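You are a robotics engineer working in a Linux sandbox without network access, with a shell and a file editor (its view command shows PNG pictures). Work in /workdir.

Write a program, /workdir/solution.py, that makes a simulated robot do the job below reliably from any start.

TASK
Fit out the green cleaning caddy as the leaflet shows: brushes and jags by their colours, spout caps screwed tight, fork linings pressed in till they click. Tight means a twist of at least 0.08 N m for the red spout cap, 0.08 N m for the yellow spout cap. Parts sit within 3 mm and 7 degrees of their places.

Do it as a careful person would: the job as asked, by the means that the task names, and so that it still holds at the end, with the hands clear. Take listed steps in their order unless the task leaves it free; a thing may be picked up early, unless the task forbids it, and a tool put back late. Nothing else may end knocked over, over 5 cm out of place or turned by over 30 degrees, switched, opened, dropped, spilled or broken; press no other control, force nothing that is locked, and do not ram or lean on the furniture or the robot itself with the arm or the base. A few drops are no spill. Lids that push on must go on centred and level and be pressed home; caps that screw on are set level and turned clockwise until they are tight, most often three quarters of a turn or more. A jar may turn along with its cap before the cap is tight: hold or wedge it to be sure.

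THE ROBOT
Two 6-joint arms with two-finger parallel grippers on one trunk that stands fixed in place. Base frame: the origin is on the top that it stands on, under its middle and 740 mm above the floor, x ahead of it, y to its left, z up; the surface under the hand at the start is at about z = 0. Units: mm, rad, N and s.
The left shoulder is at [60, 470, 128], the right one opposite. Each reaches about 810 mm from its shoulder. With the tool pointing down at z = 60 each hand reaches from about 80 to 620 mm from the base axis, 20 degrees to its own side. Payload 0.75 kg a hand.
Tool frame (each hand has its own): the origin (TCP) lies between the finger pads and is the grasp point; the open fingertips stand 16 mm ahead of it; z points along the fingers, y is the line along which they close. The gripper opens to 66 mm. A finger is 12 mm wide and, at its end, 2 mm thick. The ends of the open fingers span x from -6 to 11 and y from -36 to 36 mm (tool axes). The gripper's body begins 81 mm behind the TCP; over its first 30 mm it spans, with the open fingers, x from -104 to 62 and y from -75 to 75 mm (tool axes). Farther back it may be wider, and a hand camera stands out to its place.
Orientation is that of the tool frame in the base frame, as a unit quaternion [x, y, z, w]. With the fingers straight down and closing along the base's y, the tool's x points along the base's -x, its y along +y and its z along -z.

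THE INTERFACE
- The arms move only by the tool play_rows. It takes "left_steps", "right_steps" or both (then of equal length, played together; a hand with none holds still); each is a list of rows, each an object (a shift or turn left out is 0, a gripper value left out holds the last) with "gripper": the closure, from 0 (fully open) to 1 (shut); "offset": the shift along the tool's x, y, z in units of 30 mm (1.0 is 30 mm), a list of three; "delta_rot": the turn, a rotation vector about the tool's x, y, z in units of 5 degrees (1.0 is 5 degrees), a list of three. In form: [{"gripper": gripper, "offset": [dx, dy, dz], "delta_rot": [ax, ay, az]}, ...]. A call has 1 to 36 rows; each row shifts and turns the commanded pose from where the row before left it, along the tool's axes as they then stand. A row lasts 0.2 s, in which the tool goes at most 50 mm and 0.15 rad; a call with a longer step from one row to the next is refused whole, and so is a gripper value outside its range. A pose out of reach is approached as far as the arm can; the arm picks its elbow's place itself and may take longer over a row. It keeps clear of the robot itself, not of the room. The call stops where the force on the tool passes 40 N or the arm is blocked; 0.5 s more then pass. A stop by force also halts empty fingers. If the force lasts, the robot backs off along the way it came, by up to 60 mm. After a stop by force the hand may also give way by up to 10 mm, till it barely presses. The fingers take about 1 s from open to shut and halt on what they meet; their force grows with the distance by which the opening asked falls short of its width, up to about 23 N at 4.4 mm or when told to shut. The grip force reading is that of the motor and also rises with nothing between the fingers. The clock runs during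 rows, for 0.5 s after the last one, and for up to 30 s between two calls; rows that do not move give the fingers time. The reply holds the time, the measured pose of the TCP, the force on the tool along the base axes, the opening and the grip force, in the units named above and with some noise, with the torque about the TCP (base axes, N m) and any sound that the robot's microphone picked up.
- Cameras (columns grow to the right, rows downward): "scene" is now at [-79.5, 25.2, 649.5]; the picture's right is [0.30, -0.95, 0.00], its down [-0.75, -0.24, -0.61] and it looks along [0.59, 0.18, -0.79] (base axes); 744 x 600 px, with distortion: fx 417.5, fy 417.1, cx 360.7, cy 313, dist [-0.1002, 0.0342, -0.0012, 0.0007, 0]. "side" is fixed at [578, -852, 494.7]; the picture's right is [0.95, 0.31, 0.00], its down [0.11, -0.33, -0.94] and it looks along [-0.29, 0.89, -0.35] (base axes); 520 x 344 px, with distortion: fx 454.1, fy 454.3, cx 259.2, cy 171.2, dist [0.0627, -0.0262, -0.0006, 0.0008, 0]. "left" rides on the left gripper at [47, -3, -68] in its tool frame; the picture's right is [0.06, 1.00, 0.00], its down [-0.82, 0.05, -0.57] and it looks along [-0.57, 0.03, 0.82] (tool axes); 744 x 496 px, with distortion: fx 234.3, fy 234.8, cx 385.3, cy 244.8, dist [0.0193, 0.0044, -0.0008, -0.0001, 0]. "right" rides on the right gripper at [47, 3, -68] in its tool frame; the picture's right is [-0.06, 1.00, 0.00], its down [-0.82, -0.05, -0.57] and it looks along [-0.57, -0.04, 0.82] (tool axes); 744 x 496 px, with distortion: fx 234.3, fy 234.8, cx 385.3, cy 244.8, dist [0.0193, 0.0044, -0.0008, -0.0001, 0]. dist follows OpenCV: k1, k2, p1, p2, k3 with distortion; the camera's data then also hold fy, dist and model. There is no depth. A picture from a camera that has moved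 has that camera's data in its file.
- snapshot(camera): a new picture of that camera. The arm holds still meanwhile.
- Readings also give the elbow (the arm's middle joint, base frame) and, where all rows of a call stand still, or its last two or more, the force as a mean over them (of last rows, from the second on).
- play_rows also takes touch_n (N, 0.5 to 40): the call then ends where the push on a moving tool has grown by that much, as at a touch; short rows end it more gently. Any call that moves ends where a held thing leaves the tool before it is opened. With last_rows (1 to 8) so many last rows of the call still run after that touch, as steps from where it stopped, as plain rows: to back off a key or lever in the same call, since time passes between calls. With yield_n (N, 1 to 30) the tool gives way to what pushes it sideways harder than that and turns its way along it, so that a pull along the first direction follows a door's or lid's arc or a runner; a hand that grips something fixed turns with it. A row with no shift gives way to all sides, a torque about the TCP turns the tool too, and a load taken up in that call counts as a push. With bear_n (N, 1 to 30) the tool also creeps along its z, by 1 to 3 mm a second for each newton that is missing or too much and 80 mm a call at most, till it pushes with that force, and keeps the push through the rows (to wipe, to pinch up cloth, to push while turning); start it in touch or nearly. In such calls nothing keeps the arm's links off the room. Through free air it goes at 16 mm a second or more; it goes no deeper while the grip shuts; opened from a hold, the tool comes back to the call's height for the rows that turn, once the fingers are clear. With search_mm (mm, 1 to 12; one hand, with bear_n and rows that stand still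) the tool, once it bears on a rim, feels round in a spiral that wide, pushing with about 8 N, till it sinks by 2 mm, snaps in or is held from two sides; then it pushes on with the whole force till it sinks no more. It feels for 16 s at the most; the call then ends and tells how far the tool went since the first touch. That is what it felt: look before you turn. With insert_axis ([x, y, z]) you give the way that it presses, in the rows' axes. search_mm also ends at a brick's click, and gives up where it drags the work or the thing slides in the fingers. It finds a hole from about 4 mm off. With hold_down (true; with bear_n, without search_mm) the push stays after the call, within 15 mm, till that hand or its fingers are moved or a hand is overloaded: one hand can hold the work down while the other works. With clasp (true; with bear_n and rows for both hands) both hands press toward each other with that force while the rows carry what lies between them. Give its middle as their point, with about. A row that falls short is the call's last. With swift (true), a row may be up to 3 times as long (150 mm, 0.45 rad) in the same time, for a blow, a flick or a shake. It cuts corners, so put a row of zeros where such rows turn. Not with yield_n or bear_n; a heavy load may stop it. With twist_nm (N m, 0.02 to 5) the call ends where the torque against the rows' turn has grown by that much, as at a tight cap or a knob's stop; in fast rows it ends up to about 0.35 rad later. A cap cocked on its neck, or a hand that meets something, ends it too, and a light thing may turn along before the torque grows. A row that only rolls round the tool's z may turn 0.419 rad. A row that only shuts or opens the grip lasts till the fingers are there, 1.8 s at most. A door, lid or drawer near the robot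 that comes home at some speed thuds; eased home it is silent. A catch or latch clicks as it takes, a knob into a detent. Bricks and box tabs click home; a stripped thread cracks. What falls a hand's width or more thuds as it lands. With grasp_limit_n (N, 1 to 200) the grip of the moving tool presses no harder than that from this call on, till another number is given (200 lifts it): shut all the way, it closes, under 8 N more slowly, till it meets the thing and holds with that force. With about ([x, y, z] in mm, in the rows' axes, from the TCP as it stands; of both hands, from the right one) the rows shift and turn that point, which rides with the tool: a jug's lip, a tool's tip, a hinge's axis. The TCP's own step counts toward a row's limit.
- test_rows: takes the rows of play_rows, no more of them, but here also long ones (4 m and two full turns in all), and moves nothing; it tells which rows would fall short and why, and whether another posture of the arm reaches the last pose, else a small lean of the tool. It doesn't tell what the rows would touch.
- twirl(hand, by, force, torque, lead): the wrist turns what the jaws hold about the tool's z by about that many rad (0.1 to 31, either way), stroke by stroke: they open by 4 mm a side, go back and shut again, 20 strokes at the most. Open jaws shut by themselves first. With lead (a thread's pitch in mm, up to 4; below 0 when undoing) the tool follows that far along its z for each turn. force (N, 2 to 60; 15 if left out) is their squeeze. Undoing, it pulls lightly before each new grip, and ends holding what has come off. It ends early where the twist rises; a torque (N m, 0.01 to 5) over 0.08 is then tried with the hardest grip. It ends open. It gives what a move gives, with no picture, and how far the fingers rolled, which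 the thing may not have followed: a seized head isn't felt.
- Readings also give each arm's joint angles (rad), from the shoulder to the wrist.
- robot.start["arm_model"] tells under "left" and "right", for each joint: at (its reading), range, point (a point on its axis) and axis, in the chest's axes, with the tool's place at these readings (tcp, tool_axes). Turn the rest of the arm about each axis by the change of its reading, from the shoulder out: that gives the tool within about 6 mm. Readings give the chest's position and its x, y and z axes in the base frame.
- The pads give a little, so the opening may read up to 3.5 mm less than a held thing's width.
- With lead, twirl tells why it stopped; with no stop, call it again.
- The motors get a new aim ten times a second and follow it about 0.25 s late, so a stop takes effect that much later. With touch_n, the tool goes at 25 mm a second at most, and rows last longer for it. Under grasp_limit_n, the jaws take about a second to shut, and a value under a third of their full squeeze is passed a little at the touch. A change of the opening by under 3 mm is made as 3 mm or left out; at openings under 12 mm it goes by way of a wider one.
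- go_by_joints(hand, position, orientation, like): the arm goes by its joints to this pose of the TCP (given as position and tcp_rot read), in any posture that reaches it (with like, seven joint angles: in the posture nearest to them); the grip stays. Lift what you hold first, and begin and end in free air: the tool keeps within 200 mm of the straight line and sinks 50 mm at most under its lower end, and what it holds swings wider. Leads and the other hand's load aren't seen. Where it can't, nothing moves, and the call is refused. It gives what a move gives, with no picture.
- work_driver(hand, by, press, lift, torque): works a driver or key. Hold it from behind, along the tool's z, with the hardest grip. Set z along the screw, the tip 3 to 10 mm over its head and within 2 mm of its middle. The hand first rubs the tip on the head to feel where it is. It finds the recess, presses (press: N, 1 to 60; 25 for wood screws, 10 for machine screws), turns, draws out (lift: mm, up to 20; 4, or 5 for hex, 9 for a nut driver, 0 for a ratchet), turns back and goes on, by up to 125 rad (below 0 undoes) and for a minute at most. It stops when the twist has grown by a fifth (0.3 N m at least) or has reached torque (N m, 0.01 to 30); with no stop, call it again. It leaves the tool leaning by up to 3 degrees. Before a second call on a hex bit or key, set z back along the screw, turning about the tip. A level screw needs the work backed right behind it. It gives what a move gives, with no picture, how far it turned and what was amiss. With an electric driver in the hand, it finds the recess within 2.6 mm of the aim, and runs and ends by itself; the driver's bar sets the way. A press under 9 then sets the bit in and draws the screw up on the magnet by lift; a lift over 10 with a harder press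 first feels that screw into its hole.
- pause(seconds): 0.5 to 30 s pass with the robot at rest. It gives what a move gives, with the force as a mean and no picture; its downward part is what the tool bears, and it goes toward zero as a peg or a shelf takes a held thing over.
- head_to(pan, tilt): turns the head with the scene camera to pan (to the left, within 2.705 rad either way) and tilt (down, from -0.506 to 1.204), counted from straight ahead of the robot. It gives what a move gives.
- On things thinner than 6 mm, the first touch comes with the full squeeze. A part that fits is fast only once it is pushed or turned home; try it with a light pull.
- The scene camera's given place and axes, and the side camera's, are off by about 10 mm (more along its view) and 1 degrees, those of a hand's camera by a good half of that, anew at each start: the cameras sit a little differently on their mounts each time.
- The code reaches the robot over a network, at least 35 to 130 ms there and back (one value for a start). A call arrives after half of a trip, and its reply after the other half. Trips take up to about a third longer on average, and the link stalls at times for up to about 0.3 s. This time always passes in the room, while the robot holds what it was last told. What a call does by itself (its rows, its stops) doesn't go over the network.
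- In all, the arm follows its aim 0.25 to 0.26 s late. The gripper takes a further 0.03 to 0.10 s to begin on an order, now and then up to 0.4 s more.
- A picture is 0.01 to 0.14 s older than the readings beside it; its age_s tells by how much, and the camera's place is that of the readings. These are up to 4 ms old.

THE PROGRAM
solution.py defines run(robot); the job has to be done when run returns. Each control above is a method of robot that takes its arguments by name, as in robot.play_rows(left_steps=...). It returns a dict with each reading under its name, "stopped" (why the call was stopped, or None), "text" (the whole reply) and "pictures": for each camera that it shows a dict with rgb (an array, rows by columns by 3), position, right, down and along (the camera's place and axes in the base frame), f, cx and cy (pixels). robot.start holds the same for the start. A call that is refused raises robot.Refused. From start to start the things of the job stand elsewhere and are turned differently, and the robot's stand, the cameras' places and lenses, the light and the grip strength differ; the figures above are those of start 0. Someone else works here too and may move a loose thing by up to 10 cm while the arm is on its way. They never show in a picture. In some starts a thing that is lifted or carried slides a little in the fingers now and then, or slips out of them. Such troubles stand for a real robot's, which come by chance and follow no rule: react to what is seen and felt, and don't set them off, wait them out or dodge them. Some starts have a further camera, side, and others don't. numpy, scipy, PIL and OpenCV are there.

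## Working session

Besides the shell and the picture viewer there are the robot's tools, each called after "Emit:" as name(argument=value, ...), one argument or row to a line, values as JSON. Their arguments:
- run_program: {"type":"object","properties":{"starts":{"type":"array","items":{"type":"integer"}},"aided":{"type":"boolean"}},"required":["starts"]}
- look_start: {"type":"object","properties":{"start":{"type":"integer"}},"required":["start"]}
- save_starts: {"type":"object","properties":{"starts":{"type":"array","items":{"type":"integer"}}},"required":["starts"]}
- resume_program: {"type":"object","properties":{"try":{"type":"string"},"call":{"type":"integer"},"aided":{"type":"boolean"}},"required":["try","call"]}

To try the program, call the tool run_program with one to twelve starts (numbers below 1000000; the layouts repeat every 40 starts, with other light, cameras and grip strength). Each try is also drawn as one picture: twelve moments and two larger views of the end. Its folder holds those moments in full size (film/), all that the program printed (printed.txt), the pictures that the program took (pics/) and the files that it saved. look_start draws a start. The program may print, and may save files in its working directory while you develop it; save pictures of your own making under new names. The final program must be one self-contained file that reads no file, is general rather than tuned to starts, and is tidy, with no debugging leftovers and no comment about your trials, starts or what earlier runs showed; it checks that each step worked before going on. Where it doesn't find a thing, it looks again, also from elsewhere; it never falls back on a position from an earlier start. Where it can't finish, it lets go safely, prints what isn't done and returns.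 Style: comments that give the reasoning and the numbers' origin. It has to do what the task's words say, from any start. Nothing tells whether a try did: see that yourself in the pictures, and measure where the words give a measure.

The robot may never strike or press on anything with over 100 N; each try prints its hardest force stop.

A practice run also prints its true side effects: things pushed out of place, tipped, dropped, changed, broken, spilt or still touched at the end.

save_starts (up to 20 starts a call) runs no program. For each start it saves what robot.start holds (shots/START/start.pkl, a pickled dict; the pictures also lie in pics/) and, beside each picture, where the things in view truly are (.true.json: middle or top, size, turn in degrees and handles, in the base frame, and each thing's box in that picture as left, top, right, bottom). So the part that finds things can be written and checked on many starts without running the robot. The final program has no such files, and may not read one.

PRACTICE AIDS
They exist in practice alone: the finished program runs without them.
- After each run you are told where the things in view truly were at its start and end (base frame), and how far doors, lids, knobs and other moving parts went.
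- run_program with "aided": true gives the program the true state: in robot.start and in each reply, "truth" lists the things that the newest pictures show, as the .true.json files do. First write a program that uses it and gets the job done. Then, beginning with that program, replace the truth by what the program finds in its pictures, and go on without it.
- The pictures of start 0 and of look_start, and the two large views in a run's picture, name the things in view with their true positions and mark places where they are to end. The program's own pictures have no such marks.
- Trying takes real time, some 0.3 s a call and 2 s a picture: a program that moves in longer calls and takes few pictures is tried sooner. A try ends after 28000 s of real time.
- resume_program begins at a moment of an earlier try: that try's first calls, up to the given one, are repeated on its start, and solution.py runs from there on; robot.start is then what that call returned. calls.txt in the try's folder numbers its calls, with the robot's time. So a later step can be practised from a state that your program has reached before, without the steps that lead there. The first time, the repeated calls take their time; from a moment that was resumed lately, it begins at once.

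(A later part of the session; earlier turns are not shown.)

```bash
cd /workdir && cat src/45_models.py src/47_kinds.py src/50_arms.py
```

```text
# ======================================================================================
# The shapes of the job, fitted to close pictures from the hand cameras. A part's origin is
# the middle of its foot and its z points up when it is in its place.
# ======================================================================================

MAT = 12.0  # the mat's top over the table
DECK = 42.0  # the caddy's deck over the table
END_TOP = 62.1  # the top of the caddy's two end blocks
POCKET_FLOOR = 30.0


def caddy_shape():
    """The caddy in its own frame: origin on the table under its middle, y along it, label at -x."""
    pieces = [box((-72, 72), (-150, 150), (MAT, DECK), "green"), lathe([(2.6, DECK), (2.6, 62.8)], "pale", (42, 45), 12)]
    marks = [rectangle((-32, 75), (57.2, 106.2), DECK), rectangle((-30, -102), (35.2, 35.2), DECK),
             rectangle((38, -40), (45.2, 45.2), DECK), ring(25.6, DECK, (-36, -28), 48), ring(4.4, DECK, (42, 105), 16)]
    for side in (1, -1):
        pieces.append(box((-74.6, 74.6), (145.3 * side, 178.5 * side), (MAT, END_TOP), "green", bevel=2.35))
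        pieces.append(box((70.7 * side, 74.7 * side), (-150, 150), (MAT, 48.6), "green"))
        marks.append(rectangle((0, 162 * side), (70.8, 16.8), END_TOP))
    return Solid(pieces, [Mark(points, EZ) for points in marks], rounded=True)


def block_shape():
    bands = (("blue", -52.5, -17.5), ("yellow", -17.5, 17.5), ("red", 17.5, 52.5))
    marks = [Mark(ring(2.75, 40, (x, y), 12), EZ, "black") for x in (-15, 15) for y in (-35, 0, 35)]
    for y in (-17.5, 17.5):
        marks += [Mark([(-28, y, z), (28, y, z)], EZ * (z - 20)) for z in (0, 40)]
        marks += [Mark([(x, y, 0), (x, y, 40)], EX * x) for x in (-28, 28)]
    return Solid([box((-28, 28), ys, (0, 40), colour) for colour, *ys in bands], marks)


def tin_shape():
    return Solid([lathe([(25, 0), (25, 22)], "pale", sides=36), lathe([(25.1, 22), (25.1, 30)], "blue", sides=36)],
                 [Mark(ring(19.5, 30, sides=36), EZ, "pale")] +
                 [Mark(ring(25.1, 22, sides=36)[[k - 1, k]], rot_z((k - 0.5) * np.pi / 18)[:3, 0]) for k in range(36)])


def guide_shape():
    return Solid([lathe([(8.8, 0), (9.4, 4), (9.8, 10), (8.2, 18), (4.3, 30)], "brass")],
                 [Mark(ring(3.1, 30, sides=16), EZ, "black"), Mark(ring(3.1, 0, sides=16), -EZ, "black")])


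def bottle_shape(colour, half, shoulder, top, label_half, bands):
    """A square bottle with the same bands (colour, from, to) on all four sides."""
    marks = [Mark(ring(7.8, top), EZ)]
    for quarter in range(4):
        R = rot_z(quarter * np.pi / 2)
        for band, low, high in bands:
            corners = [(half, -label_half, low), (half, label_half, low), (half, label_half, high), (half, -label_half, high)]
            marks.append(Mark(apply(R, corners), R[:3, 0], band))
    return Solid([box((-half, half), (-half, half), (0, shoulder), colour, bevel=3.2),
                  lathe([(9.7, shoulder - 1), (9.7, top)], colour)], marks, rounded=True)


def cap_shape(colour):
    return Solid([lathe([(13.35, 0), (13.35, 17.6)], colour), lathe([(6.4, 17.6), (3.85, 22.9)], colour, sides=16),
                  lathe([(3.85, 22.9), (1.85, 40)], colour, sides=12)], [Mark(ring(11, 0), -EZ)])


def rod_shape(colour, neck, neck_top, head, head_top, tip, metal):
    """A jag or a brush: a stem, a coloured collar, a neck and a head."""
    return Solid([lathe([(2.4, 0), (2.4, 14)], "brass", sides=12), lathe([(4.7, 14), (4.7, 26)], colour, sides=16),
                  lathe([(neck, 26), (neck, neck_top)], "brass", sides=8),
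                  lathe([(head, neck_top), (head, head_top), (0.5, tip)], metal, sides=16)], spacing=1.5)


def handle_shape():
    body = [(7.6, 19), (10, 40), (11.6, 60), (11.9, 80), (11.6, 98), (8, 110)]
    return Solid([lathe([(4, 0), (4, 19)], "pale", sides=12), lathe(body, "walnut")])


def fork_shape():
    def plate(*corners):
        return prism([(side * x, z) for x, z in corners for side in (1, -1)], (-8, 8), "black")
    horns = [box((25.9 * side, 42 * side), (-8, 8), (107.7, 140), "black") for side in (1, -1)]
    return Solid([plate((35, 0), (35, 45.5), (26.9, 70)), plate((26.9, 70), (42, 100), (42, 107.7))] + horns)


def lining_shape():
    pieces = []
    for side in (1, -1):
        half = [(0, 8.6), (25.1 * side, 8.6), (25.1 * side, 43.2), (19.1 * side, 43.2), (0, 19.1)]
        pieces += [prism(half, (-12.5, 12.5), "orange"), box((-25.1, 25.1), (9 * side, 12.5 * side), (0, 8.6), "orange")]
    return Solid(pieces)


def leaflet_shape(ys):
    return Solid([prism([(198, 0), (204, 0), (367, 266), (361, 266)], ys)])


CADDY = caddy_shape()
# What stands fast round the caddy, in the caddy's frame: what things may rest on, and the rest.
TABLE = Solid([box((-420, 440), (-1300, 435), (-60, 0))])
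MAT_SHAPE = Solid([box((-114.4, 193), (-426, 431), (0, MAT))])
HOLDERS = [Solid([box((133, 155), (-157, 163), (0, 32))]), Solid([box((86, 112), (-405, -379), (0, 38))]),
           Solid([box((89.5, 178.5), (y - 16, y + 16), (0, 38)) for y in (238, 308)])]
LEAFLETS = [leaflet_shape((-212, 218)), leaflet_shape((-1100, -620))]
OTHER_KIT = Solid([box((-120, 200), (-1200, -440), (0, MAT)), box((-110, 190), (-1200, -475), (MAT, 110))])
WALLS = Solid([box((-700, 600), (490, 600), (-50, 900)), box((495, 600), (-1300, 600), (-50, 900))])
UNSEEN = Solid([box((-330, 440), (-470, 435), (0, 100)), box((85, 185), (220, 325), (0, 160)), box((80, 118), (-410, -374), (0, 130))])
# The robot's own head post and the feet of its arms, in the base frame.
ROBOT_PARTS = [Solid([lathe([(55, 0), (55, 100)], sides=12),
                      Piece(np.vstack([ring(28, 100, sides=12), ring(28, 700, (-90, 0), 12)]))])]
ROBOT_PARTS += [Solid([lathe([(108, 0), (108, 22)], at=shoulder[:2], sides=12), lathe([(72, 22), (62, 170)], at=shoulder[:2], sides=12)])
                for shoulder in SHOULDER.values()]
# ======================================================================================
# The kinds of part: how they can lie, how they can be held, and where each one belongs
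# ======================================================================================

ROUND = 24  # a round part counts as having this many equal turns
UPRIGHT, ON_SIDE, UPSIDE_DOWN, FLAT = np.eye(4), rot_y(90 * DEG), rot_y(180 * DEG), rot_x(90 * DEG)

# The pads meet a part at `point`, closing along `axis`. `pad` is the spot of the pads that
# lies there, in the tool's frame; they carry best at their middle, 6 mm from their ends.
Pinch = collections.namedtuple("Pinch", "point axis width cost pad", defaults=(0.0, (3, 0, 10)))


class Kind:
    """`rests` are the ways it may be found, and `parks` those in which it is safe to put it down.

    `key` is the colour that gives it away; `sunk` is how deep it stands in its holder, if any.
    """

    def __init__(self, name, solid, symmetry, key, parks, rests, pinches, sunk=0.0, spare=22.0):
        self.name, self.solid, self.key, self.sunk, self.spare = name, solid, key, sunk, spare
        self.parks, self.rests, self.pinches = parks, parks + rests, pinches
        self.turns = np.array([rot_z(2 * np.pi * k / symmetry) for k in range(symmetry)])

    def yawed(self, rest):
        """The rest at every 15 degrees of yaw that makes a difference."""
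        count = ROUND // len(self.turns) if abs(rest[2, 2]) > 0.99 else ROUND
        return [rot_z(2 * np.pi * k / ROUND) @ rest for k in range(count)]

    def laid(self, orientation, xy, level):
        """The pose with this orientation that has its middle over xy and rests on a level."""
        middle = apply(orientation, self.solid.centre)
        foot = apply(orientation, self.solid.corners)[:, 2].min() + (self.sunk if orientation[2, 2] > 0.9 else 0)
        return shift(xy[0] - middle[0], xy[1] - middle[1], level - foot) @ orientation

    def key_area(self):
        """The key colour's area in a picture: on average a body shows a quarter of its surface."""
        colours = self.solid.skin[2]
        return (colours == COLOURS.index(self.key)).sum() / 600 * sum(piece.hull.area for piece in self.solid.pieces) / 4

    def key_heights(self):
        """How high over its support the key colour may show; heights close together count as one."""
        points, _, colours = self.solid.skin
        keyed = points[colours == COLOURS.index(self.key)] if self.key in COLOURS else points
        heights = sorted(np.percentile(apply(self.laid(rest, (0, 0), 0), keyed)[:, 2], 65) for rest in self.rests)
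        return heights[:1] + heights[-1:] if heights[-1] - heights[0] > 20 else [np.mean(heights)]

    def grasps(self):
        """Pinches from every 15 degrees round the closing line that leave the hand clear of the part."""
        grasps = []
        for pinch in self.pinches:
            across = turn(swing(EY, pinch.axis)) @ DOWN
            flips = (0, np.pi) if len(self.turns) == 1 or pinch.axis[2] else (0,)  # else a turn of the part does it
            tools = np.array([shift(*pinch.point) @ across @ rot_y(lean) @ rot_z(flip) @ inv(shift(*pinch.pad))
                              for lean in np.arange(24) * 15 * DEG for flip in flips])
            clear = gripper(pinch.width + 4).gaps(tools, [(self.solid, np.eye(4))], 5) > 0.7
            grasps += [Grasp(tool, pinch) for tool in tools[clear]]
        return grasps


Grasp = collections.namedtuple("Grasp", "tool pinch")  # the tool's pose in the part's frame


def bottle_kind(name, key, colour, half, shoulder, top, label_half, bands):
    pinches = [Pinch((0, 0, shoulder * 0.5), EY, 2 * half), Pinch((0, 0, shoulder * 0.75), EY, 2 * half, 0.2),
               Pinch((0, 0, 12), EY, 2 * half, 2.0), Pinch((0, 0, shoulder - 8), EY, 2 * half, 1.5)]
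    pinches += [Pinch((0, 0, top - 6), rot_z(angle * DEG)[:3, 1], 19.4, 3.0) for angle in (0, 30, 60)]
    return Kind(name, bottle_shape(colour, half, shoulder, top, label_half, bands), 4, key, [UPRIGHT, ON_SIDE], [], pinches)


def cap_kind(colour):
    # The second pinch has the cap on the tool's own axis, so that a roll of the wrist screws it.
    pinches = [Pinch((0, 0, 9), EY, 26.7), Pinch((0, 0, 10), EY, 26.7, 0.1, (0, 0, 10))]
    return Kind(colour + " cap", cap_shape(colour), ROUND, colour, [UPRIGHT, ON_SIDE], [rot_y(117 * DEG)], pinches)


def rod_kind(colour, name, head, solid):
    pinches = [Pinch((0, 0, 22.5), EY, 9.4, 0.0, (3, 0, 13)), Pinch((0, 0, 45), EY, 2 * head, 2.0, (3, 0, 13))]
    return Kind(f"{colour} {name}", solid, ROUND, colour, [rot_y(88 * DEG)], [UPRIGHT], pinches, sunk=14, spare=14)


BLOCK = Kind("tip block", block_shape(), 1, "yellow", [UPRIGHT, FLAT, inv(FLAT)], [ON_SIDE, inv(ON_SIDE), UPSIDE_DOWN],
             [Pinch((0, 0, 26), EX, 56), Pinch((0, 0, 20), EX, 56, 0.3), Pinch((0, 0, 20), EZ, 40, 0.3),
              Pinch((0, 26, 26), EX, 56, 4.0), Pinch((0, -26, 26), EX, 56, 4.0)])
GUIDE = Kind("brass guide", guide_shape(), ROUND, "brass", [UPRIGHT, rot_y(102 * DEG)], [rot_y(87 * DEG)],
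             [Pinch((0, 0, 11), EY, 19.6), Pinch((0, 0, 14), EY, 19.6, 2.0, (3, 0, 14))])
TIN = Kind("patch tin", tin_shape(), ROUND, "blue", [UPRIGHT, ON_SIDE], [UPSIDE_DOWN],
           [Pinch((0, 0, 23), EY, 50.2), Pinch((0, 0, 15), EY, 50, 0.2)])
JAGS = {colour: rod_kind(colour, "jag", head, rod_shape(colour, 2, 36.4, head, 53, 57, "brass"))
        for colour, head in (("red", 2.5), ("yellow", 3.2), ("blue", 4.4))}
BRUSHES = {colour: rod_kind(colour, "brush", head, rod_shape(colour, 0.9, 32, head, 73.5, 75, "copper"))
           for colour, head in (("red", 2.7), ("yellow", 3.5), ("blue", 4.3))}
SOLVENT = bottle_kind("solvent bottle", "brown", "brown", 22, 72.8, 86, 17, (("pale", 30.8, 49.9), ("red", 49.9, 56)))
OIL = bottle_kind("oil bottle", "print", "pale", 17, 66.3, 80, 13, (("yellow", 46.8, 51.5),))
RED_CAP, YELLOW_CAP = cap_kind("red"), cap_kind("yellow")
HANDLE = Kind("rod handle", handle_shape(), ROUND, "walnut", [ON_SIDE], [UPRIGHT],
              [Pinch((0, 0, 58), EY, 23), Pinch((0, 0, 75), EY, 23.6, 0.4)], sunk=22)
FORK = Kind("fork", fork_shape(), 2, "black", [FLAT], [UPRIGHT],
            [Pinch((0, 0, z), EY, 16, (z - 62) / 40) for z in (62, 76, 90)] + [Pinch((0, 0, 70), EX, 54, 1.0)], sunk=23)
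LINING = Kind("fork lining", lining_shape(), 2, "orange", [UPRIGHT, FLAT], [ON_SIDE, UPSIDE_DOWN],
              [Pinch((0, 0, 14), EY, 25), Pinch((0, 0, 21), EX, 50.2), Pinch((0, 0, 32), EX, 50.2, 0.6)])

# A place is a pose in its host's frame. The host is the caddy (None) or the part in an earlier
# place, and `depth` is how far the part travels in it.
Place = collections.namedtuple("Place", "name kind host pose depth fix", defaults=(None,))


def leaflet():
    """The places in the leaflet's order."""
    pocket = DECK - POCKET_FLOOR
    yield Place("tip block", BLOCK, None, shift(-32, 75, POCKET_FLOOR), pocket)
    yield Place("brass guide", GUIDE, None, shift(42, 45, DECK), 20.8)
    yield Place("patch tin", TIN, None, shift(-36, -28, POCKET_FLOOR), pocket)
    for row, kinds in ((-15, JAGS), (15, BRUSHES)):
        for y, colour in ((35, "red"), (0, "yellow"), (-35, "blue")):
            yield Place(kinds[colour].name, kinds[colour], "tip block", shift(row, y, 26), 14)
    yield Place("solvent bottle", SOLVENT, None, shift(38, -40, POCKET_FLOOR), pocket)
    yield Place("oil bottle", OIL, None, shift(-30, -102, POCKET_FLOOR), pocket)
    yield Place("red cap", RED_CAP, "solvent bottle", shift(0, 0, 76), 10, "screw")
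    yield Place("yellow cap", YELLOW_CAP, "oil bottle", shift(0, 0, 70), 10, "screw")
    yield Place("rod handle", HANDLE, None, shift(42, 105, DECK - 19), 19)
    for name, y in (("left fork", 162), ("right fork", -162)):
        yield Place(name, FORK, None, shift(0, y, 22), END_TOP - 22)
    for side in ("left", "right"):
        yield Place(side + " lining", LINING, side + " fork", shift(0, 0, 107.7 - 8.6), 140 - 107.7 + 8.6, "click")
# ======================================================================================
# One arm: its readings, its moves and its camera
# ======================================================================================


def pose_of(position, quaternion):
    T = shift(*position)
    T[:3, :3] = Rotation.from_quat(quaternion).as_matrix()
    return T


def eased(count):
    """Fractions of a move, row by row, that start and end gently."""
    speeds = np.minimum(np.minimum(np.arange(count), np.arange(count)[::-1]) + 1.0, 3)
    return np.cumsum(speeds) / speeds.sum()


class Arm:
    """Poses handed to an Arm are true ones: it adds its joints' zero errors to what they read."""

    ROW_MM, ROW_RAD = 44.0, 0.13  # within a row's limits, with room for the lead
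    MOST_ROWS = 36

    def __init__(self, robot, hand):
        self.robot, self.hand = robot, hand
        self.offset = np.zeros(6)  # true joint angles less their readings
        self.bias = np.zeros(6)  # the lead that this arm has turned out to need beyond lead()
        self.held, self.grip = None, None  # the part in the fingers, and its pose in the tool's frame
        self.adrift = True  # the motors' aim is not known exactly
        self.read(robot.start)
        self.aim = forward(hand, self.q)
        self.told_mount = inv(self.aim) @ View(robot.start["pictures"][hand]).camera
        self.mount, self.mounted = self.told_mount, False

    def read(self, reply):
        """Takes the readings; the pose's digits sharpen the joint angles, which come in mrad."""
        self.reply = reply
        q = np.delete(reply[self.hand + "_joint angles"], 2) * JOINT_SIGNS[self.hand]
        told = pose_of(reply[self.hand + "_position"], reply[self.hand + "_tcp_rot"])
        weight = 0.0003 / np.array([0.08] * 3 + [0.0006] * 3)
        J = jacobian(self.hand, q) * weight[:, None]
        self.q = q + np.linalg.solve(J.T @ J + np.eye(6), J.T @ (difference(told, forward(self.hand, q)) * weight))
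        self.width = reply[self.hand + "_grip_width"]
        self.force = np.array(reply[self.hand + "_contact_force"])

    @property
    def joints(self):
        return self.q + self.offset

    @property
    def tool(self):
        return forward(self.hand, self.joints)

    def call(self, control, **arguments):
        reply = getattr(self.robot, control)(**arguments)
        self.read(reply)
        if reply["stopped"]:
            self.aim, self.adrift = forward(self.hand, self.q), True  # a stop leaves the arm aiming about where it is
        return reply

    def rows(self, rows, **options):
        return self.call("play_rows", **{self.hand + "_steps": rows}, **options)

    def play(self, aims, still=0, **options):
        """Takes the motors' aim through these poses; returns the last reply."""
        rows = []
        for aim in aims:
            v = unstep(inv(self.aim) @ aim)
            count = int(max(np.linalg.norm(v[:3]) / 49, np.linalg.norm(v[3:]) / 0.148)) + 1
            for k in range(count):
                row = unstep(inv(step(v * k / count)) @ step(v * (k + 1) / count))
                rows.append({"offset": (row[:3] / 30).tolist(), "delta_rot": (row[3:] / (5 * DEG)).tolist()})
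            self.aim = aim
        rows += [{} for _ in range(still)]
        for first in range(0, len(rows), self.MOST_ROWS):
            reply = self.rows(rows[first:first + self.MOST_ROWS], **options)
            if reply["stopped"]:
                break
        return reply

    def follow(self, path, free=True, **options):
        """Moves through true joint angles, one set a row. Free moves teach the arm its bias."""
        aims, last, heading = [], self.joints, np.zeros(6)
        for q in path:
            heading = np.clip(heading + (q - last) / 0.002, -1, 1)
            aims.append(forward(self.hand, q - self.offset + lead(q, heading) + self.bias))
            last = q
        reply = self.play(aims, **options)
        if free and not reply["stopped"]:
            self.bias = np.clip(self.bias + 0.4 * np.clip(last - self.joints, -0.012, 0.012), -0.03, 0.03)
        return reply

    def paced(self, path, row_mm):
        """Joint angles row by row along a finely given path."""
        tools = forward(self.hand, path)
        turned = np.einsum("nij,nij->n", tools[1:, :3, :3], tools[:-1, :3, :3])
        cost = np.maximum(np.linalg.norm(np.diff(tools[:, :3, 3], axis=0), axis=1) / row_mm,
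                          np.arccos(np.clip((turned - 1) / 2, -1, 1)) / (self.ROW_RAD * min(1, row_mm / 15)))
        run = np.r_[0, np.cumsum(cost + 1e-9)]
        count = int(np.ceil(run[-1] + min(2, run[-1])))
        return np.array([np.interp(eased(count) * run[-1], run, joint) for joint in path.T]).T

    def line(self, target, row_mm=20.0, **options):
        """Moves the tool straight to a pose."""
        here = self.tool
        way = difference(target, here)
        path = inverse(self.hand, np.array([nudged(here, way * s) for s in np.linspace(0, 1, 25)]))
        if np.isnan(path).any():
            raise Setback("a pose is out of reach")
        return self.follow(self.paced(path, row_mm), **options)

    def travel(self, stops):
        """Moves through sets of joint angles, easing off at each."""
        legs = [self.paced(np.linspace(a, b, 30), self.ROW_MM) for a, b in zip(stops, stops[1:])]
        return self.follow(np.vstack(legs))

    def settle(self, target, within=1.0, point=(0, 0, 0), tries=4):
        """Repeats a short move until a point of the tool has come that close to where it belongs."""
        for _ in range(tries):
            if np.linalg.norm(apply(self.tool, point) - apply(target, point)) < within:
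                return
            self.follow([inverse(self.hand, target)], still=1)

    def anchor(self):
        """Tells the arm its aim outright. Rows only add to the aim, so it drifts after stops."""
        self.aim, self.adrift = forward(self.hand, self.q + lead(self.q, 0) + self.bias), False
        self.call("go_by_joints", hand=self.hand, position=self.aim[:3, 3].tolist(),
                  orientation=Rotation.from_matrix(self.aim[:3, :3]).as_quat().tolist(),
                  like=np.insert(self.q * JOINT_SIGNS[self.hand], 2, 0).tolist())

    def open_to(self, width, **options):
        return self.rows([{"gripper": float(np.clip(1 - width / FULL_OPENING, 0, 1))}], **options)

    def look(self):
        """A picture from the hand's camera, placed where that camera truly is."""
        view = View(self.robot.snapshot(camera=self.hand)["pictures"][self.hand])
        q = inverse(self.hand, view.camera @ inv(self.told_mount))
        if np.abs(q - self.q).max() < 0.05:
            self.q = q  # the picture's pose is newer and finer than the last readings
        view.hand, view.q = self.hand, self.q
        view.camera = self.tool @ self.mount
        view.blockers = [(fingers(round(self.width)), inv(self.mount))]
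        return view

    def calibrate_mount(self, view):
        """Finds how the camera sits on the hand from the outline of the open fingers."""
        solid = finger_lines(FULL_OPENING)
        view.camera, view.blockers = self.told_mount, []
        outline = Outline(view, solid, np.eye(4), limit=80)
        brightness = np.log(cv2.GaussianBlur(view.rgb.astype(np.float32).mean(2), (0, 0), 1.5) + 10)
        points, best = apply(inv(view.camera), outline.points), np.zeros(3)
        for pitch, count in (((2, 2, 3), 8), ((0.7, 0.7, 1), 3)):
            grid = best + np.array(list(itertools.product(range(-count, count + 1), repeat=3))) * pitch
            uv = view.pixels(points - grid[:, None])
            inner, outer = (view.sample(uv + side * outline.across, brightness) for side in (4, -4))
            best = grid[np.clip(inner - outer, -0.7, 0.7).mean(1).argmin()]  # dark inside, light outside
        view.camera = camera = view.camera @ shift(*best)
        fit = Fit([view], solid, lambda x: camera @ step(x) @ inv(camera), [3] * 3 + [0.01] * 3, reaches=(8, 6, 4, 3))
        note("mount", "%.2f" % fit.support, unstep(inv(self.told_mount) @ inv(fit.pose) @ camera))  # DEV
        if fit.support > 0.55:
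            self.mount, self.mounted = inv(fit.pose) @ camera, True
        view.camera, view.blockers = self.tool @ self.mount, [(fingers(round(self.width)), inv(self.mount))]
```

```bash
cd /workdir && cat src/55_survey.py src/60_world.py src/80_job.py
```

```text
# ======================================================================================
# The arms' zero errors and the caddy's place, from the hand cameras' views of the caddy
# ======================================================================================

def locate_roughly(view, solid, pose, span, pitch, blur):
    """The pose near the given one, as if the camera were turned by up to span, that best fits."""
    outline = Outline(view, solid, pose, limit=150)
    if len(outline.uv) < 30:
        return pose
    points = apply(inv(view.camera) @ pose, outline.points).astype(np.float32)
    grid = np.array(list(itertools.product(np.arange(-span, span + 1e-6, pitch), repeat=3)))
    turned = points @ Rotation.from_rotvec(grid).as_matrix().astype(np.float32).transpose(0, 2, 1)
    best = grid[view.on_edges(view.pixels(turned), outline.across, blur).mean(1).argmax()]
    return view.camera @ turn(best) @ inv(view.camera) @ pose


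def find_caddy(picture):
    """The caddy's pose from the head's camera, to a centimetre or two; None if it doesn't show."""
    view = View(picture)
    pixels = view.rgb[::4, ::4].reshape(-1, 3).astype(float)
    view.balance(np.median(pixels[pixels.sum(1) > np.median(pixels.sum(1))], axis=0))  # walls and mat are pale
    green = (view.suits[COLOURS.index("green")][view.codes] > 0.7).view(np.uint8)
    _, labels, stats, _ = cv2.connectedComponentsWithStats(cv2.morphologyEx(green, cv2.MORPH_OPEN, np.ones((5, 5), np.uint8)))
    if len(stats) < 2:
        return None
    rows, columns = np.nonzero(labels == 1 + stats[1:, cv2.CC_STAT_AREA].argmax())
    centre, size, angle = cv2.minAreaRect(view.on_level(np.c_[columns, rows], DECK)[:, :2].astype(np.float32))
    yaw = angle * DEG + (size[0] > size[1]) * np.pi / 2
    guesses = [shift(*centre) @ rot_z(yaw + half) @ shift(0, along) for half in (0, np.pi) for along in (-25, 0, 25)]
    fits = [fit_freely([view], CADDY, locate_roughly(view, CADDY, guess, 3.6 * DEG, 0.6 * DEG, 2.5), [10] * 3 + [0.02] * 3)
            for guess in guesses]
    best = max(fits, key=lambda fit: fit.support)
    if best.support < 0.65:
        return None
    return shift(*best.pose[:2, 3]) @ rot_z(np.arctan2(best.pose[1, 0], best.pose[0, 0]))


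class Survey:
    """Nearly all of the gap between readings and truth is one constant error in each joint.

    Every view of the caddy tells where the camera was, relative to the caddy, so a handful of
    views in different postures gives those errors; about 0.5 mm and 0.2 degrees remain.
    """

    OFFSET_SPREAD = np.array([1.2, 0.8, 0.8, 3.5, 1.6, 3.0]) * DEG
    REMAINDER = np.array([0.6] * 3 + [0.2 * DEG] * 3)

    def __init__(self, arms, caddy):
        self.arms, self.first_guess, self.caddy, self.sightings = arms, caddy, caddy, []
        self.x = np.zeros(15)

    def sight(self, view, others=()):
        """Fits the caddy in a hand camera's view and, if it is seen well, improves the estimate."""
        known = sum(hand == view.hand for hand, *_ in self.sightings)
        nudges = [(0, 0, 0)] + [tuple(d) for d in np.vstack([np.eye(3), -np.eye(3)]) * (8 if known < 2 else 3)]
        best = None
        for nudge in nudges:
            guess = locate_roughly(view, CADDY, shift(*nudge) @ self.caddy, *((9 * DEG, DEG, 4) if known < 2 else (2 * DEG, 0.4 * DEG, 2)))
            fit = fit_freely([view], CADDY, guess, [8] * 3 + [0.04] * 3, others, reaches=(10, 8, 6, 4, 3) if known < 2 else (6, 4, 3))
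            best = fit if best is None or fit.support > best.support else best
            if best.support > 0.75:
                break
        if best.support > 0.6 and best.count > 150:
            to_caddy = np.eye(6)  # a turn about the tool moves the caddy's middle as well
            to_caddy[:3, 3:] = np.cross(np.eye(3), best.pose[:3, 3] - self.arms[view.hand].tool[:3, 3]).T
            noise = 4 * np.linalg.inv(best.information + 1e-6 * np.eye(6)) + to_caddy @ np.diag(self.REMAINDER ** 2) @ to_caddy.T
            self.sightings.append((view.hand, view.q, inv(view.camera) @ best.pose, np.linalg.inv(np.linalg.cholesky(noise))))
            self.solve()
            view.camera = self.arms[view.hand].tool @ self.arms[view.hand].mount
        return best

    def misfits(self, x):
        caddy = nudged(self.first_guess, np.r_[x[12:14], 0, 0, 0, x[14]])
        offsets = dict(zip(HANDS, x[:12].reshape(2, 6)))
        return np.concatenate([weight @ difference(forward(hand, q + offsets[hand]) @ self.arms[hand].mount @ seen, caddy)
                               for hand, q, seen, weight in self.sightings])

    def solve(self):
        spread = np.r_[self.OFFSET_SPREAD, self.OFFSET_SPREAD, 15, 15, 2 * DEG]
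        for round_ in range(4):
            misfit = self.misfits(self.x)
            slopes = np.array([(self.misfits(self.x + d) - misfit) / d.sum() for d in np.diag(spread * 1e-3)]).T
            # A view that disagrees with the others has locked on to wrong edges and counts less.
            weight = np.repeat(1 / (1 + (round_ > 0) * (misfit.reshape(-1, 6) ** 2).sum(1) / 20), 6)
            self.x -= np.linalg.solve(slopes.T @ (slopes * weight[:, None]) + np.diag(spread ** -2.0),
                                      slopes.T @ (weight * misfit) + self.x / spread ** 2)
        self.caddy = nudged(self.first_guess, np.r_[self.x[12:14], 0, 0, 0, self.x[14]])
        for hand, offset in zip(HANDS, self.x[:12].reshape(2, 6)):
            self.arms[hand].offset = offset.copy()
# ======================================================================================
# What is known of the bench, and finding parts in pictures
# ======================================================================================

class Part:
    def __init__(self, kind):
        self.kind = kind
        self.pose = None  # None while it is lost or in a hand
        self.views = []  # the latest pictures that show it at this pose
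        self.leaning = False  # it rests on an edge or on something else, not on a level
        self.place = None  # where it has been fitted

    @property
    def middle(self):
        return apply(self.pose, self.kind.solid.centre)


FOUND, SURE = 0.6, 0.8
Match = collections.namedtuple("Match", "score pose leaning")


class World:
    def __init__(self, survey, places):
        self.survey, self.places = survey, places
        self.parts = [Part(place.kind) for place in places]
        self.surveyed = False

    @property
    def caddy(self):
        return self.survey.caddy

    def ground(self):
        return [(solid, self.caddy) for solid in (TABLE, MAT_SHAPE)]

    def things(self, without=()):
        """What stands on the ground and may carry a part."""
        parts = [(part.kind.solid, part.pose) for part in self.parts if part.pose is not None and part not in without]
        return [(solid, self.caddy) for solid in [CADDY] + HOLDERS] + parts

    def room(self):
        return [(solid, self.caddy) for solid in LEAFLETS + [OTHER_KIT, WALLS]] + [(solid, np.eye(4)) for solid in ROBOT_PARTS]

    def obstacles(self, without=()):
        return self.ground() + self.things(without) + self.room()

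    def hazards(self, without=()):
        """The obstacles and, until the parts have been found, all the space that they might fill."""
        return self.obstacles(without) + ([] if self.surveyed else [(UNSEEN, self.caddy)])

    def level(self, xy, without=()):
        """The height of whatever a part would come to rest on; minus infinity off the table."""
        levels = np.full(len(xy), -np.inf)
        for solid, pose in self.ground() + self.things(without):
            if np.linalg.norm(xy - apply(pose, solid.centre)[:2], axis=1).min() < solid.radius:
                levels = np.max([levels] + [piece.top(xy, pose) for piece in solid.pieces], axis=0)
        return levels

    def prepare(self, view):
        """Takes the light's colour from the bare mat and table, and readies the view for colours."""
        grid = np.mgrid[-300:420:14, -420:420:14].reshape(2, -1).T
        on_mat = MAT_SHAPE.distance(np.c_[grid, np.full(len(grid), MAT)]) < 0.1
        points = apply(self.caddy, np.c_[grid, np.where(on_mat, MAT, 0) + 0.5])
        shown = view.shows(points, self.obstacles(), 0)
        colours = view.sample(view.project(points[shown])[None])[0] if shown.any() else view.rgb.reshape(-1, 3)
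        if shown.any():
            colours = colours / np.where(on_mat[shown, None], 1, (0.97, 0.81, 0.62))  # the table's wood against the mat
        brightness = colours.mean(1, keepdims=True) + 1
        view.balance(np.median(colours / brightness, axis=0) * np.median(brightness))
        return view

    # ---- rating and fitting a pose

    def rate(self, part, views, pose, leaning, reaches=(6, 4, 3), limit=150):
        """Fits a pose of the part to some views, and rates it from 0 to 1 by edges and colours."""
        solid, others = part.kind.solid, self.obstacles([part])
        spread = (6, 6, 6, 0.25, 0.25, 0.2) if leaning else (6, 6, 1, 0.012, 0.012, 0.2)
        fit = fit_freely(views, solid, pose, spread, others, solid.centre, reaches=reaches, limit=limit)
        patches = [Patches(view, solid, fit.pose, others, 2) for view in views]
        colour = sum(p.support * p.share for p in patches) / max(sum(p.share for p in patches), 0.4)
        return Match((fit.support + colour) / 2 - 0.03 * leaning, fit.pose, leaning)

    def guesses(self, part, view, xy, span):
        """For each way that the part may lie, where round xy it best matches the picture."""
        kind, others = part.kind, self.obstacles([part])
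        level = self.level(np.array([xy]), [part])[0]
        mm_per_px = np.linalg.norm(view.camera[:3, 3] - (*xy, level)) / view.f
        blur = max(1.5, 0.05 * kind.solid.radius / mm_per_px)  # half a step of yaw moves an edge about that far
        steps = np.arange(-span, span + 1e-6, blur * mm_per_px)
        offsets = np.array([(x, y, 0) for x in steps for y in steps])
        for rest in kind.rests:
            for orientation in kind.yawed(rest):
                pose = kind.laid(orientation, xy, level)
                outline, patches = Outline(view, kind.solid, pose, others, 50), Patches(view, kind.solid, pose, others, 5)
                if patches.share > 0.15 and len(outline.uv) >= 6:
                    middle = apply(pose, kind.solid.centre)
                    moves = (view.project(middle + offsets) - view.project(middle))[:, None]
                    scores = (view.on_edges(outline.uv + moves, outline.across, blur).mean(1) +
                              view.in_colour(patches.uv + moves, patches.colours) @ patches.weights) / 2
                    yield scores.max() * min(1, 0.6 + patches.share), shift(*offsets[scores.argmax()]) @ pose, blur

    def locate(self, part, views, xy, span):
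        """The best match for the part round xy, however it lies; the first view is searched."""
        guesses = sorted(self.guesses(part, views[0], xy, span), key=lambda guess: -guess[0])[:4]
        if not guesses or guesses[0][0] < 0.45:
            return Match(0.0, None, False)
        reaches = np.geomspace(max(4, 2.5 * guesses[0][2]), 3, 3).round().astype(int)
        matches = sorted((self.rate(part, views, pose, False, reaches, 80) for _, pose, _ in guesses), key=lambda m: -m.score)
        best = matches[0]
        levels = self.level(apply(best.pose, part.kind.solid.skin[0][::4] * 1.0)[:, :2], [part])
        if np.ptp(levels) > 3 or best.score < 0.75:
            middle = shift(*apply(best.pose, part.kind.solid.centre))
            for lean in [(0, 0, 0)] + [sign * 0.3 * axis for axis in (EX, EY) for sign in (1, -1)]:
                matches.append(self.rate(part, views, middle @ turn(lean) @ inv(middle) @ best.pose, True, np.r_[reaches[0] + 2, reaches], 80))
        return max(matches, key=lambda m: m.score)

    # ---- finding parts

    def proposals(self, part, view):
        """Places where the picture shows about as much of the part's key colour as it should."""
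        kind = part.kind
        if kind.key == "print":  # a white bottle on a pale mat shows by its lettering and its mouth
            grey = cv2.GaussianBlur(view.rgb.mean(2, dtype=np.float32), (0, 0), 0.8)
            around = cv2.morphologyEx(grey, cv2.MORPH_CLOSE, np.ones((13, 13), np.uint8))
            pale = cv2.blur(view.suits[COLOURS.index("pale")][view.codes], (5, 5)) > 0.6
            mask = cv2.dilate((pale & (grey < 0.72 * around)).view(np.uint8), np.ones((3, 3), np.uint8))
            expected = 250.0
        else:
            mask = (view.suits[COLOURS.index(kind.key)][view.codes] > 0.7).view(np.uint8)
            mask = cv2.morphologyEx(mask, cv2.MORPH_OPEN, np.ones((3, 3), np.uint8))
            expected = kind.key_area
        eye = view.camera[:3, 3]
        _, _, stats, centres = cv2.connectedComponentsWithStats(mask & view.valid)
        found = []
        for pixels, uv in zip(stats[1:, cv2.CC_STAT_AREA], centres[1:]):
            ray = view.rays(uv)
            if ray[2] > -0.3:
                continue
            area = pixels * ((eye[2] - 25) / ray[2] / view.f) ** 2 * (ray @ view.camera[:3, 2]) ** 3
            if not 0.12 < area / expected < 4:
                continue
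            for height in kind.key_heights:
                points = eye + np.outer((np.arange(110, -1, -2) + height - eye[2]) / ray[2], ray)
                landed = points[points[:, 2] - height <= self.level(points[:, :2], [part]) + 1]
                if len(landed) and np.linalg.norm(landed[0] - eye) < 450 and view.shows(landed[:1], self.obstacles([part]), 0)[0]:
                    found.append((abs(np.log(area / expected)), landed[0, :2]))
        return [xy for _, xy in sorted(found, key=lambda f: f[0])]

    def detect(self, view, parts):
        """Looks for those of these parts that are lost."""
        for part in parts:
            tried = []
            for xy in self.proposals(part, view) if part.pose is None else ():
                span = 6 + 0.6 * part.kind.solid.radius
                if len(tried) < 4 and all(np.linalg.norm(xy - other) > span for other in tried):
                    tried.append(xy)
                    match = self.locate(part, [view], xy, span)
                    note("  detect", part.kind.name, xy, "%.2f" % match.score, show(part, match))  # DEV
                    if match.score > FOUND:
                        part.pose, part.leaning, part.views = match.pose, match.leaning, [view]
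                        break

    def confirm(self, part, view):
        """Sharpens the part's pose by a new picture, or marks it lost if it isn't there."""
        eye = view.camera[:3, 3]
        earlier = [other for other in part.views if angle_between(other.camera[:3, 3] - part.middle, eye - part.middle) > 12 * DEG]
        match = self.rate(part, [view], part.pose, part.leaning, (10, 6, 4, 3))
        if match.score < SURE:
            searched = self.locate(part, [view], part.middle[:2], 6 + 0.6 * part.kind.solid.radius)
            match = max(match, searched, key=lambda m: m.score)
        note("  confirm", part.kind.name, "%.2f" % match.score, show(part, match))  # DEV
        if match.score < FOUND:
            part.pose, part.views = None, []
            return False
        earlier = [other for other in earlier if self.rate(part, [other], match.pose, False, (4, 3)).score > FOUND]
        part.views = [view] + earlier[:2]
        if earlier:
            match = max((self.rate(part, part.views, match.pose, leaning, (5, 4, 3), 250) for leaning in {False, True}), key=lambda m: m.score)
            note("  together", len(part.views), "%.2f" % match.score, show(part, match))  # DEV
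        part.pose, part.leaning = match.pose, match.leaning
        return True
# ======================================================================================
# The job
# ======================================================================================

def raised(pose, height):
    return shift(0, 0, height) @ pose


class Job:
    def __init__(self, robot):
        self.robot = robot
        self.arms = {hand: Arm(robot, hand) for hand in HANDS}
        self.world = None
        self.fitted = {}  # the part in each finished place, by the place's name

    # ---- moving and looking

    def go(self, arm, target):
        """Takes a hand to a pose by a clear way, with the other one out of it."""
        for other in self.arms.values():
            rest = shift(300, 0.9 * SHOULDER[other.hand][1] - 20, 270) @ DOWN
            if other is not arm and apart(other.tool, rest)[0] > 90:
                self.travel(other, rest)
        self.travel(arm, target)

    def travel(self, arm, target):
        if arm.adrift:
            arm.anchor()
        body = gripper(round(arm.width))
        if arm.held:
            body = Solid(body.pieces + arm.held.kind.solid.moved(arm.grip).pieces)
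        reply = arm.travel(route(self.world, arm, target, body))
        self.check_hold(arm)
        if reply["stopped"]:
            raise Setback("the arm was stopped on its way")

    def look(self, arm):
        return self.world.prepare(arm.look())

    def look_at(self, target, distance, eyes=(), hands=HANDS):
        """A picture of a spot, by whichever hand has the best view unlike those from these eyes."""
        choices = [(cost + 3 * sum(angle_between(eye - target, used - target) < 30 * DEG for used in eyes), arm, tool)
                   for arm in map(self.arms.get, hands) for cost, tool, eye in viewpoints(self.world, arm, target, distance)]
        if not choices:
            return None
        _, arm, tool = min(choices, key=lambda choice: choice[0])
        self.go(arm, tool)
        return self.look(arm)

    # ---- getting to know the bench

    def survey(self):
        """Finds the caddy, calibrates both arms on it and finds the parts."""
        caddy = find_caddy(self.robot.start["pictures"]["scene"])
        for pan in (0.3, 0.8, -0.2, -0.7, 0.3):
            if caddy is None:
                self.robot.head_to(pan=pan, tilt=0.95)
                caddy = find_caddy(self.robot.snapshot(camera="scene")["pictures"]["scene"])
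        if caddy is None:
            raise Setback("the caddy is nowhere to be seen")
        note("caddy", caddy[:2, 3], np.degrees(caddy[1, 0]))  # DEV
        self.world = World(Survey(self.arms, caddy), list(leaflet()))
        for arm in self.arms.values():
            self.calibrate(arm)
        self.sweep(self.world.parts)
        self.world.surveyed = True

    def calibrate(self, arm):
        """Views the caddy from postures that differ as much as they can, until six views have told."""
        survey, used = self.world.survey, []
        corners = apply(self.world.caddy, CADDY.corners[::3])
        tools = np.array([tool for y in (-330, -220, -110, 0, 110) for distance in (130, 200)
                          for cost, tool, _ in viewpoints(self.world, arm, apply(self.world.caddy, (0, y, DECK)), distance) if cost < 6])
        seen = np.einsum("nij,kj->nki", inv(tools @ arm.mount), np.c_[corners, np.ones(len(corners))])
        in_picture = ((np.abs(seen[..., 0]) < 1.4 * seen[..., 2]) & (np.abs(seen[..., 1] + 0.3 * seen[..., 2]) < 0.65 * seen[..., 2])).mean(1)
        costs = 6 * (1 - in_picture) + np.linalg.norm(seen[..., :3], axis=2).mean(1) / 80 + posture_cost(arm.hand, tools)
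        q = inverse(arm.hand, tools)
        for _ in range(10):
            novelty = np.min([np.linalg.norm((q - other) * (1, 1, 1, 1.5, 1.5, 0.6), axis=1) for other in used], axis=0) if used else 0
            k = np.argmin(costs + 0.2 * np.abs(q - arm.joints).max(1) - 2 * np.minimum(novelty, 1.3) + (0 if used else 8 * tools[:, 2, 2]))
            self.go(arm, tools[k])
            view = arm.look()
            if not arm.mounted:
                arm.calibrate_mount(view)
            used.append(q[k])
            fit = survey.sight(view)
            note("see", arm.hand, "%.2f" % fit.support, fit.count, pose_text(tools[k]), np.degrees(arm.offset), survey.caddy[:2, 3])  # DEV
            if sum(hand == arm.hand for hand, *_ in survey.sightings) == 6:
                return
        raise Setback(f"the {arm.hand} hand's camera can't make out the caddy")

    def sweep(self, parts):
        """Looks over the whole bench, from other sides each time round, till these parts are found."""
        spots = [(60, -330), (230, -320), (-140, -300), (-150, -80), (130, -80), (130, 80), (-150, 150), (0, 310), (150, 350), (0, 0)]
        eyes = []
        for distance in (170, 120, 150):
            for spot in spots:
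                if all(part.pose is not None for part in parts):
                    return
                view = self.look_at(apply(self.world.caddy, (*spot, 30)), distance, eyes)
                if view:
                    eyes.append(view.camera[:3, 3])
                    note("sweep", spot, view.hand)  # DEV
                    self.world.detect(view, parts)

    def check_hold(self, arm):
        pass

    def run(self):
        self.survey()
        for part in self.world.parts:  # DEV
            note("part", part.kind.name, show(part, part))  # DEV


def run(robot):
    Job(robot).run()
```

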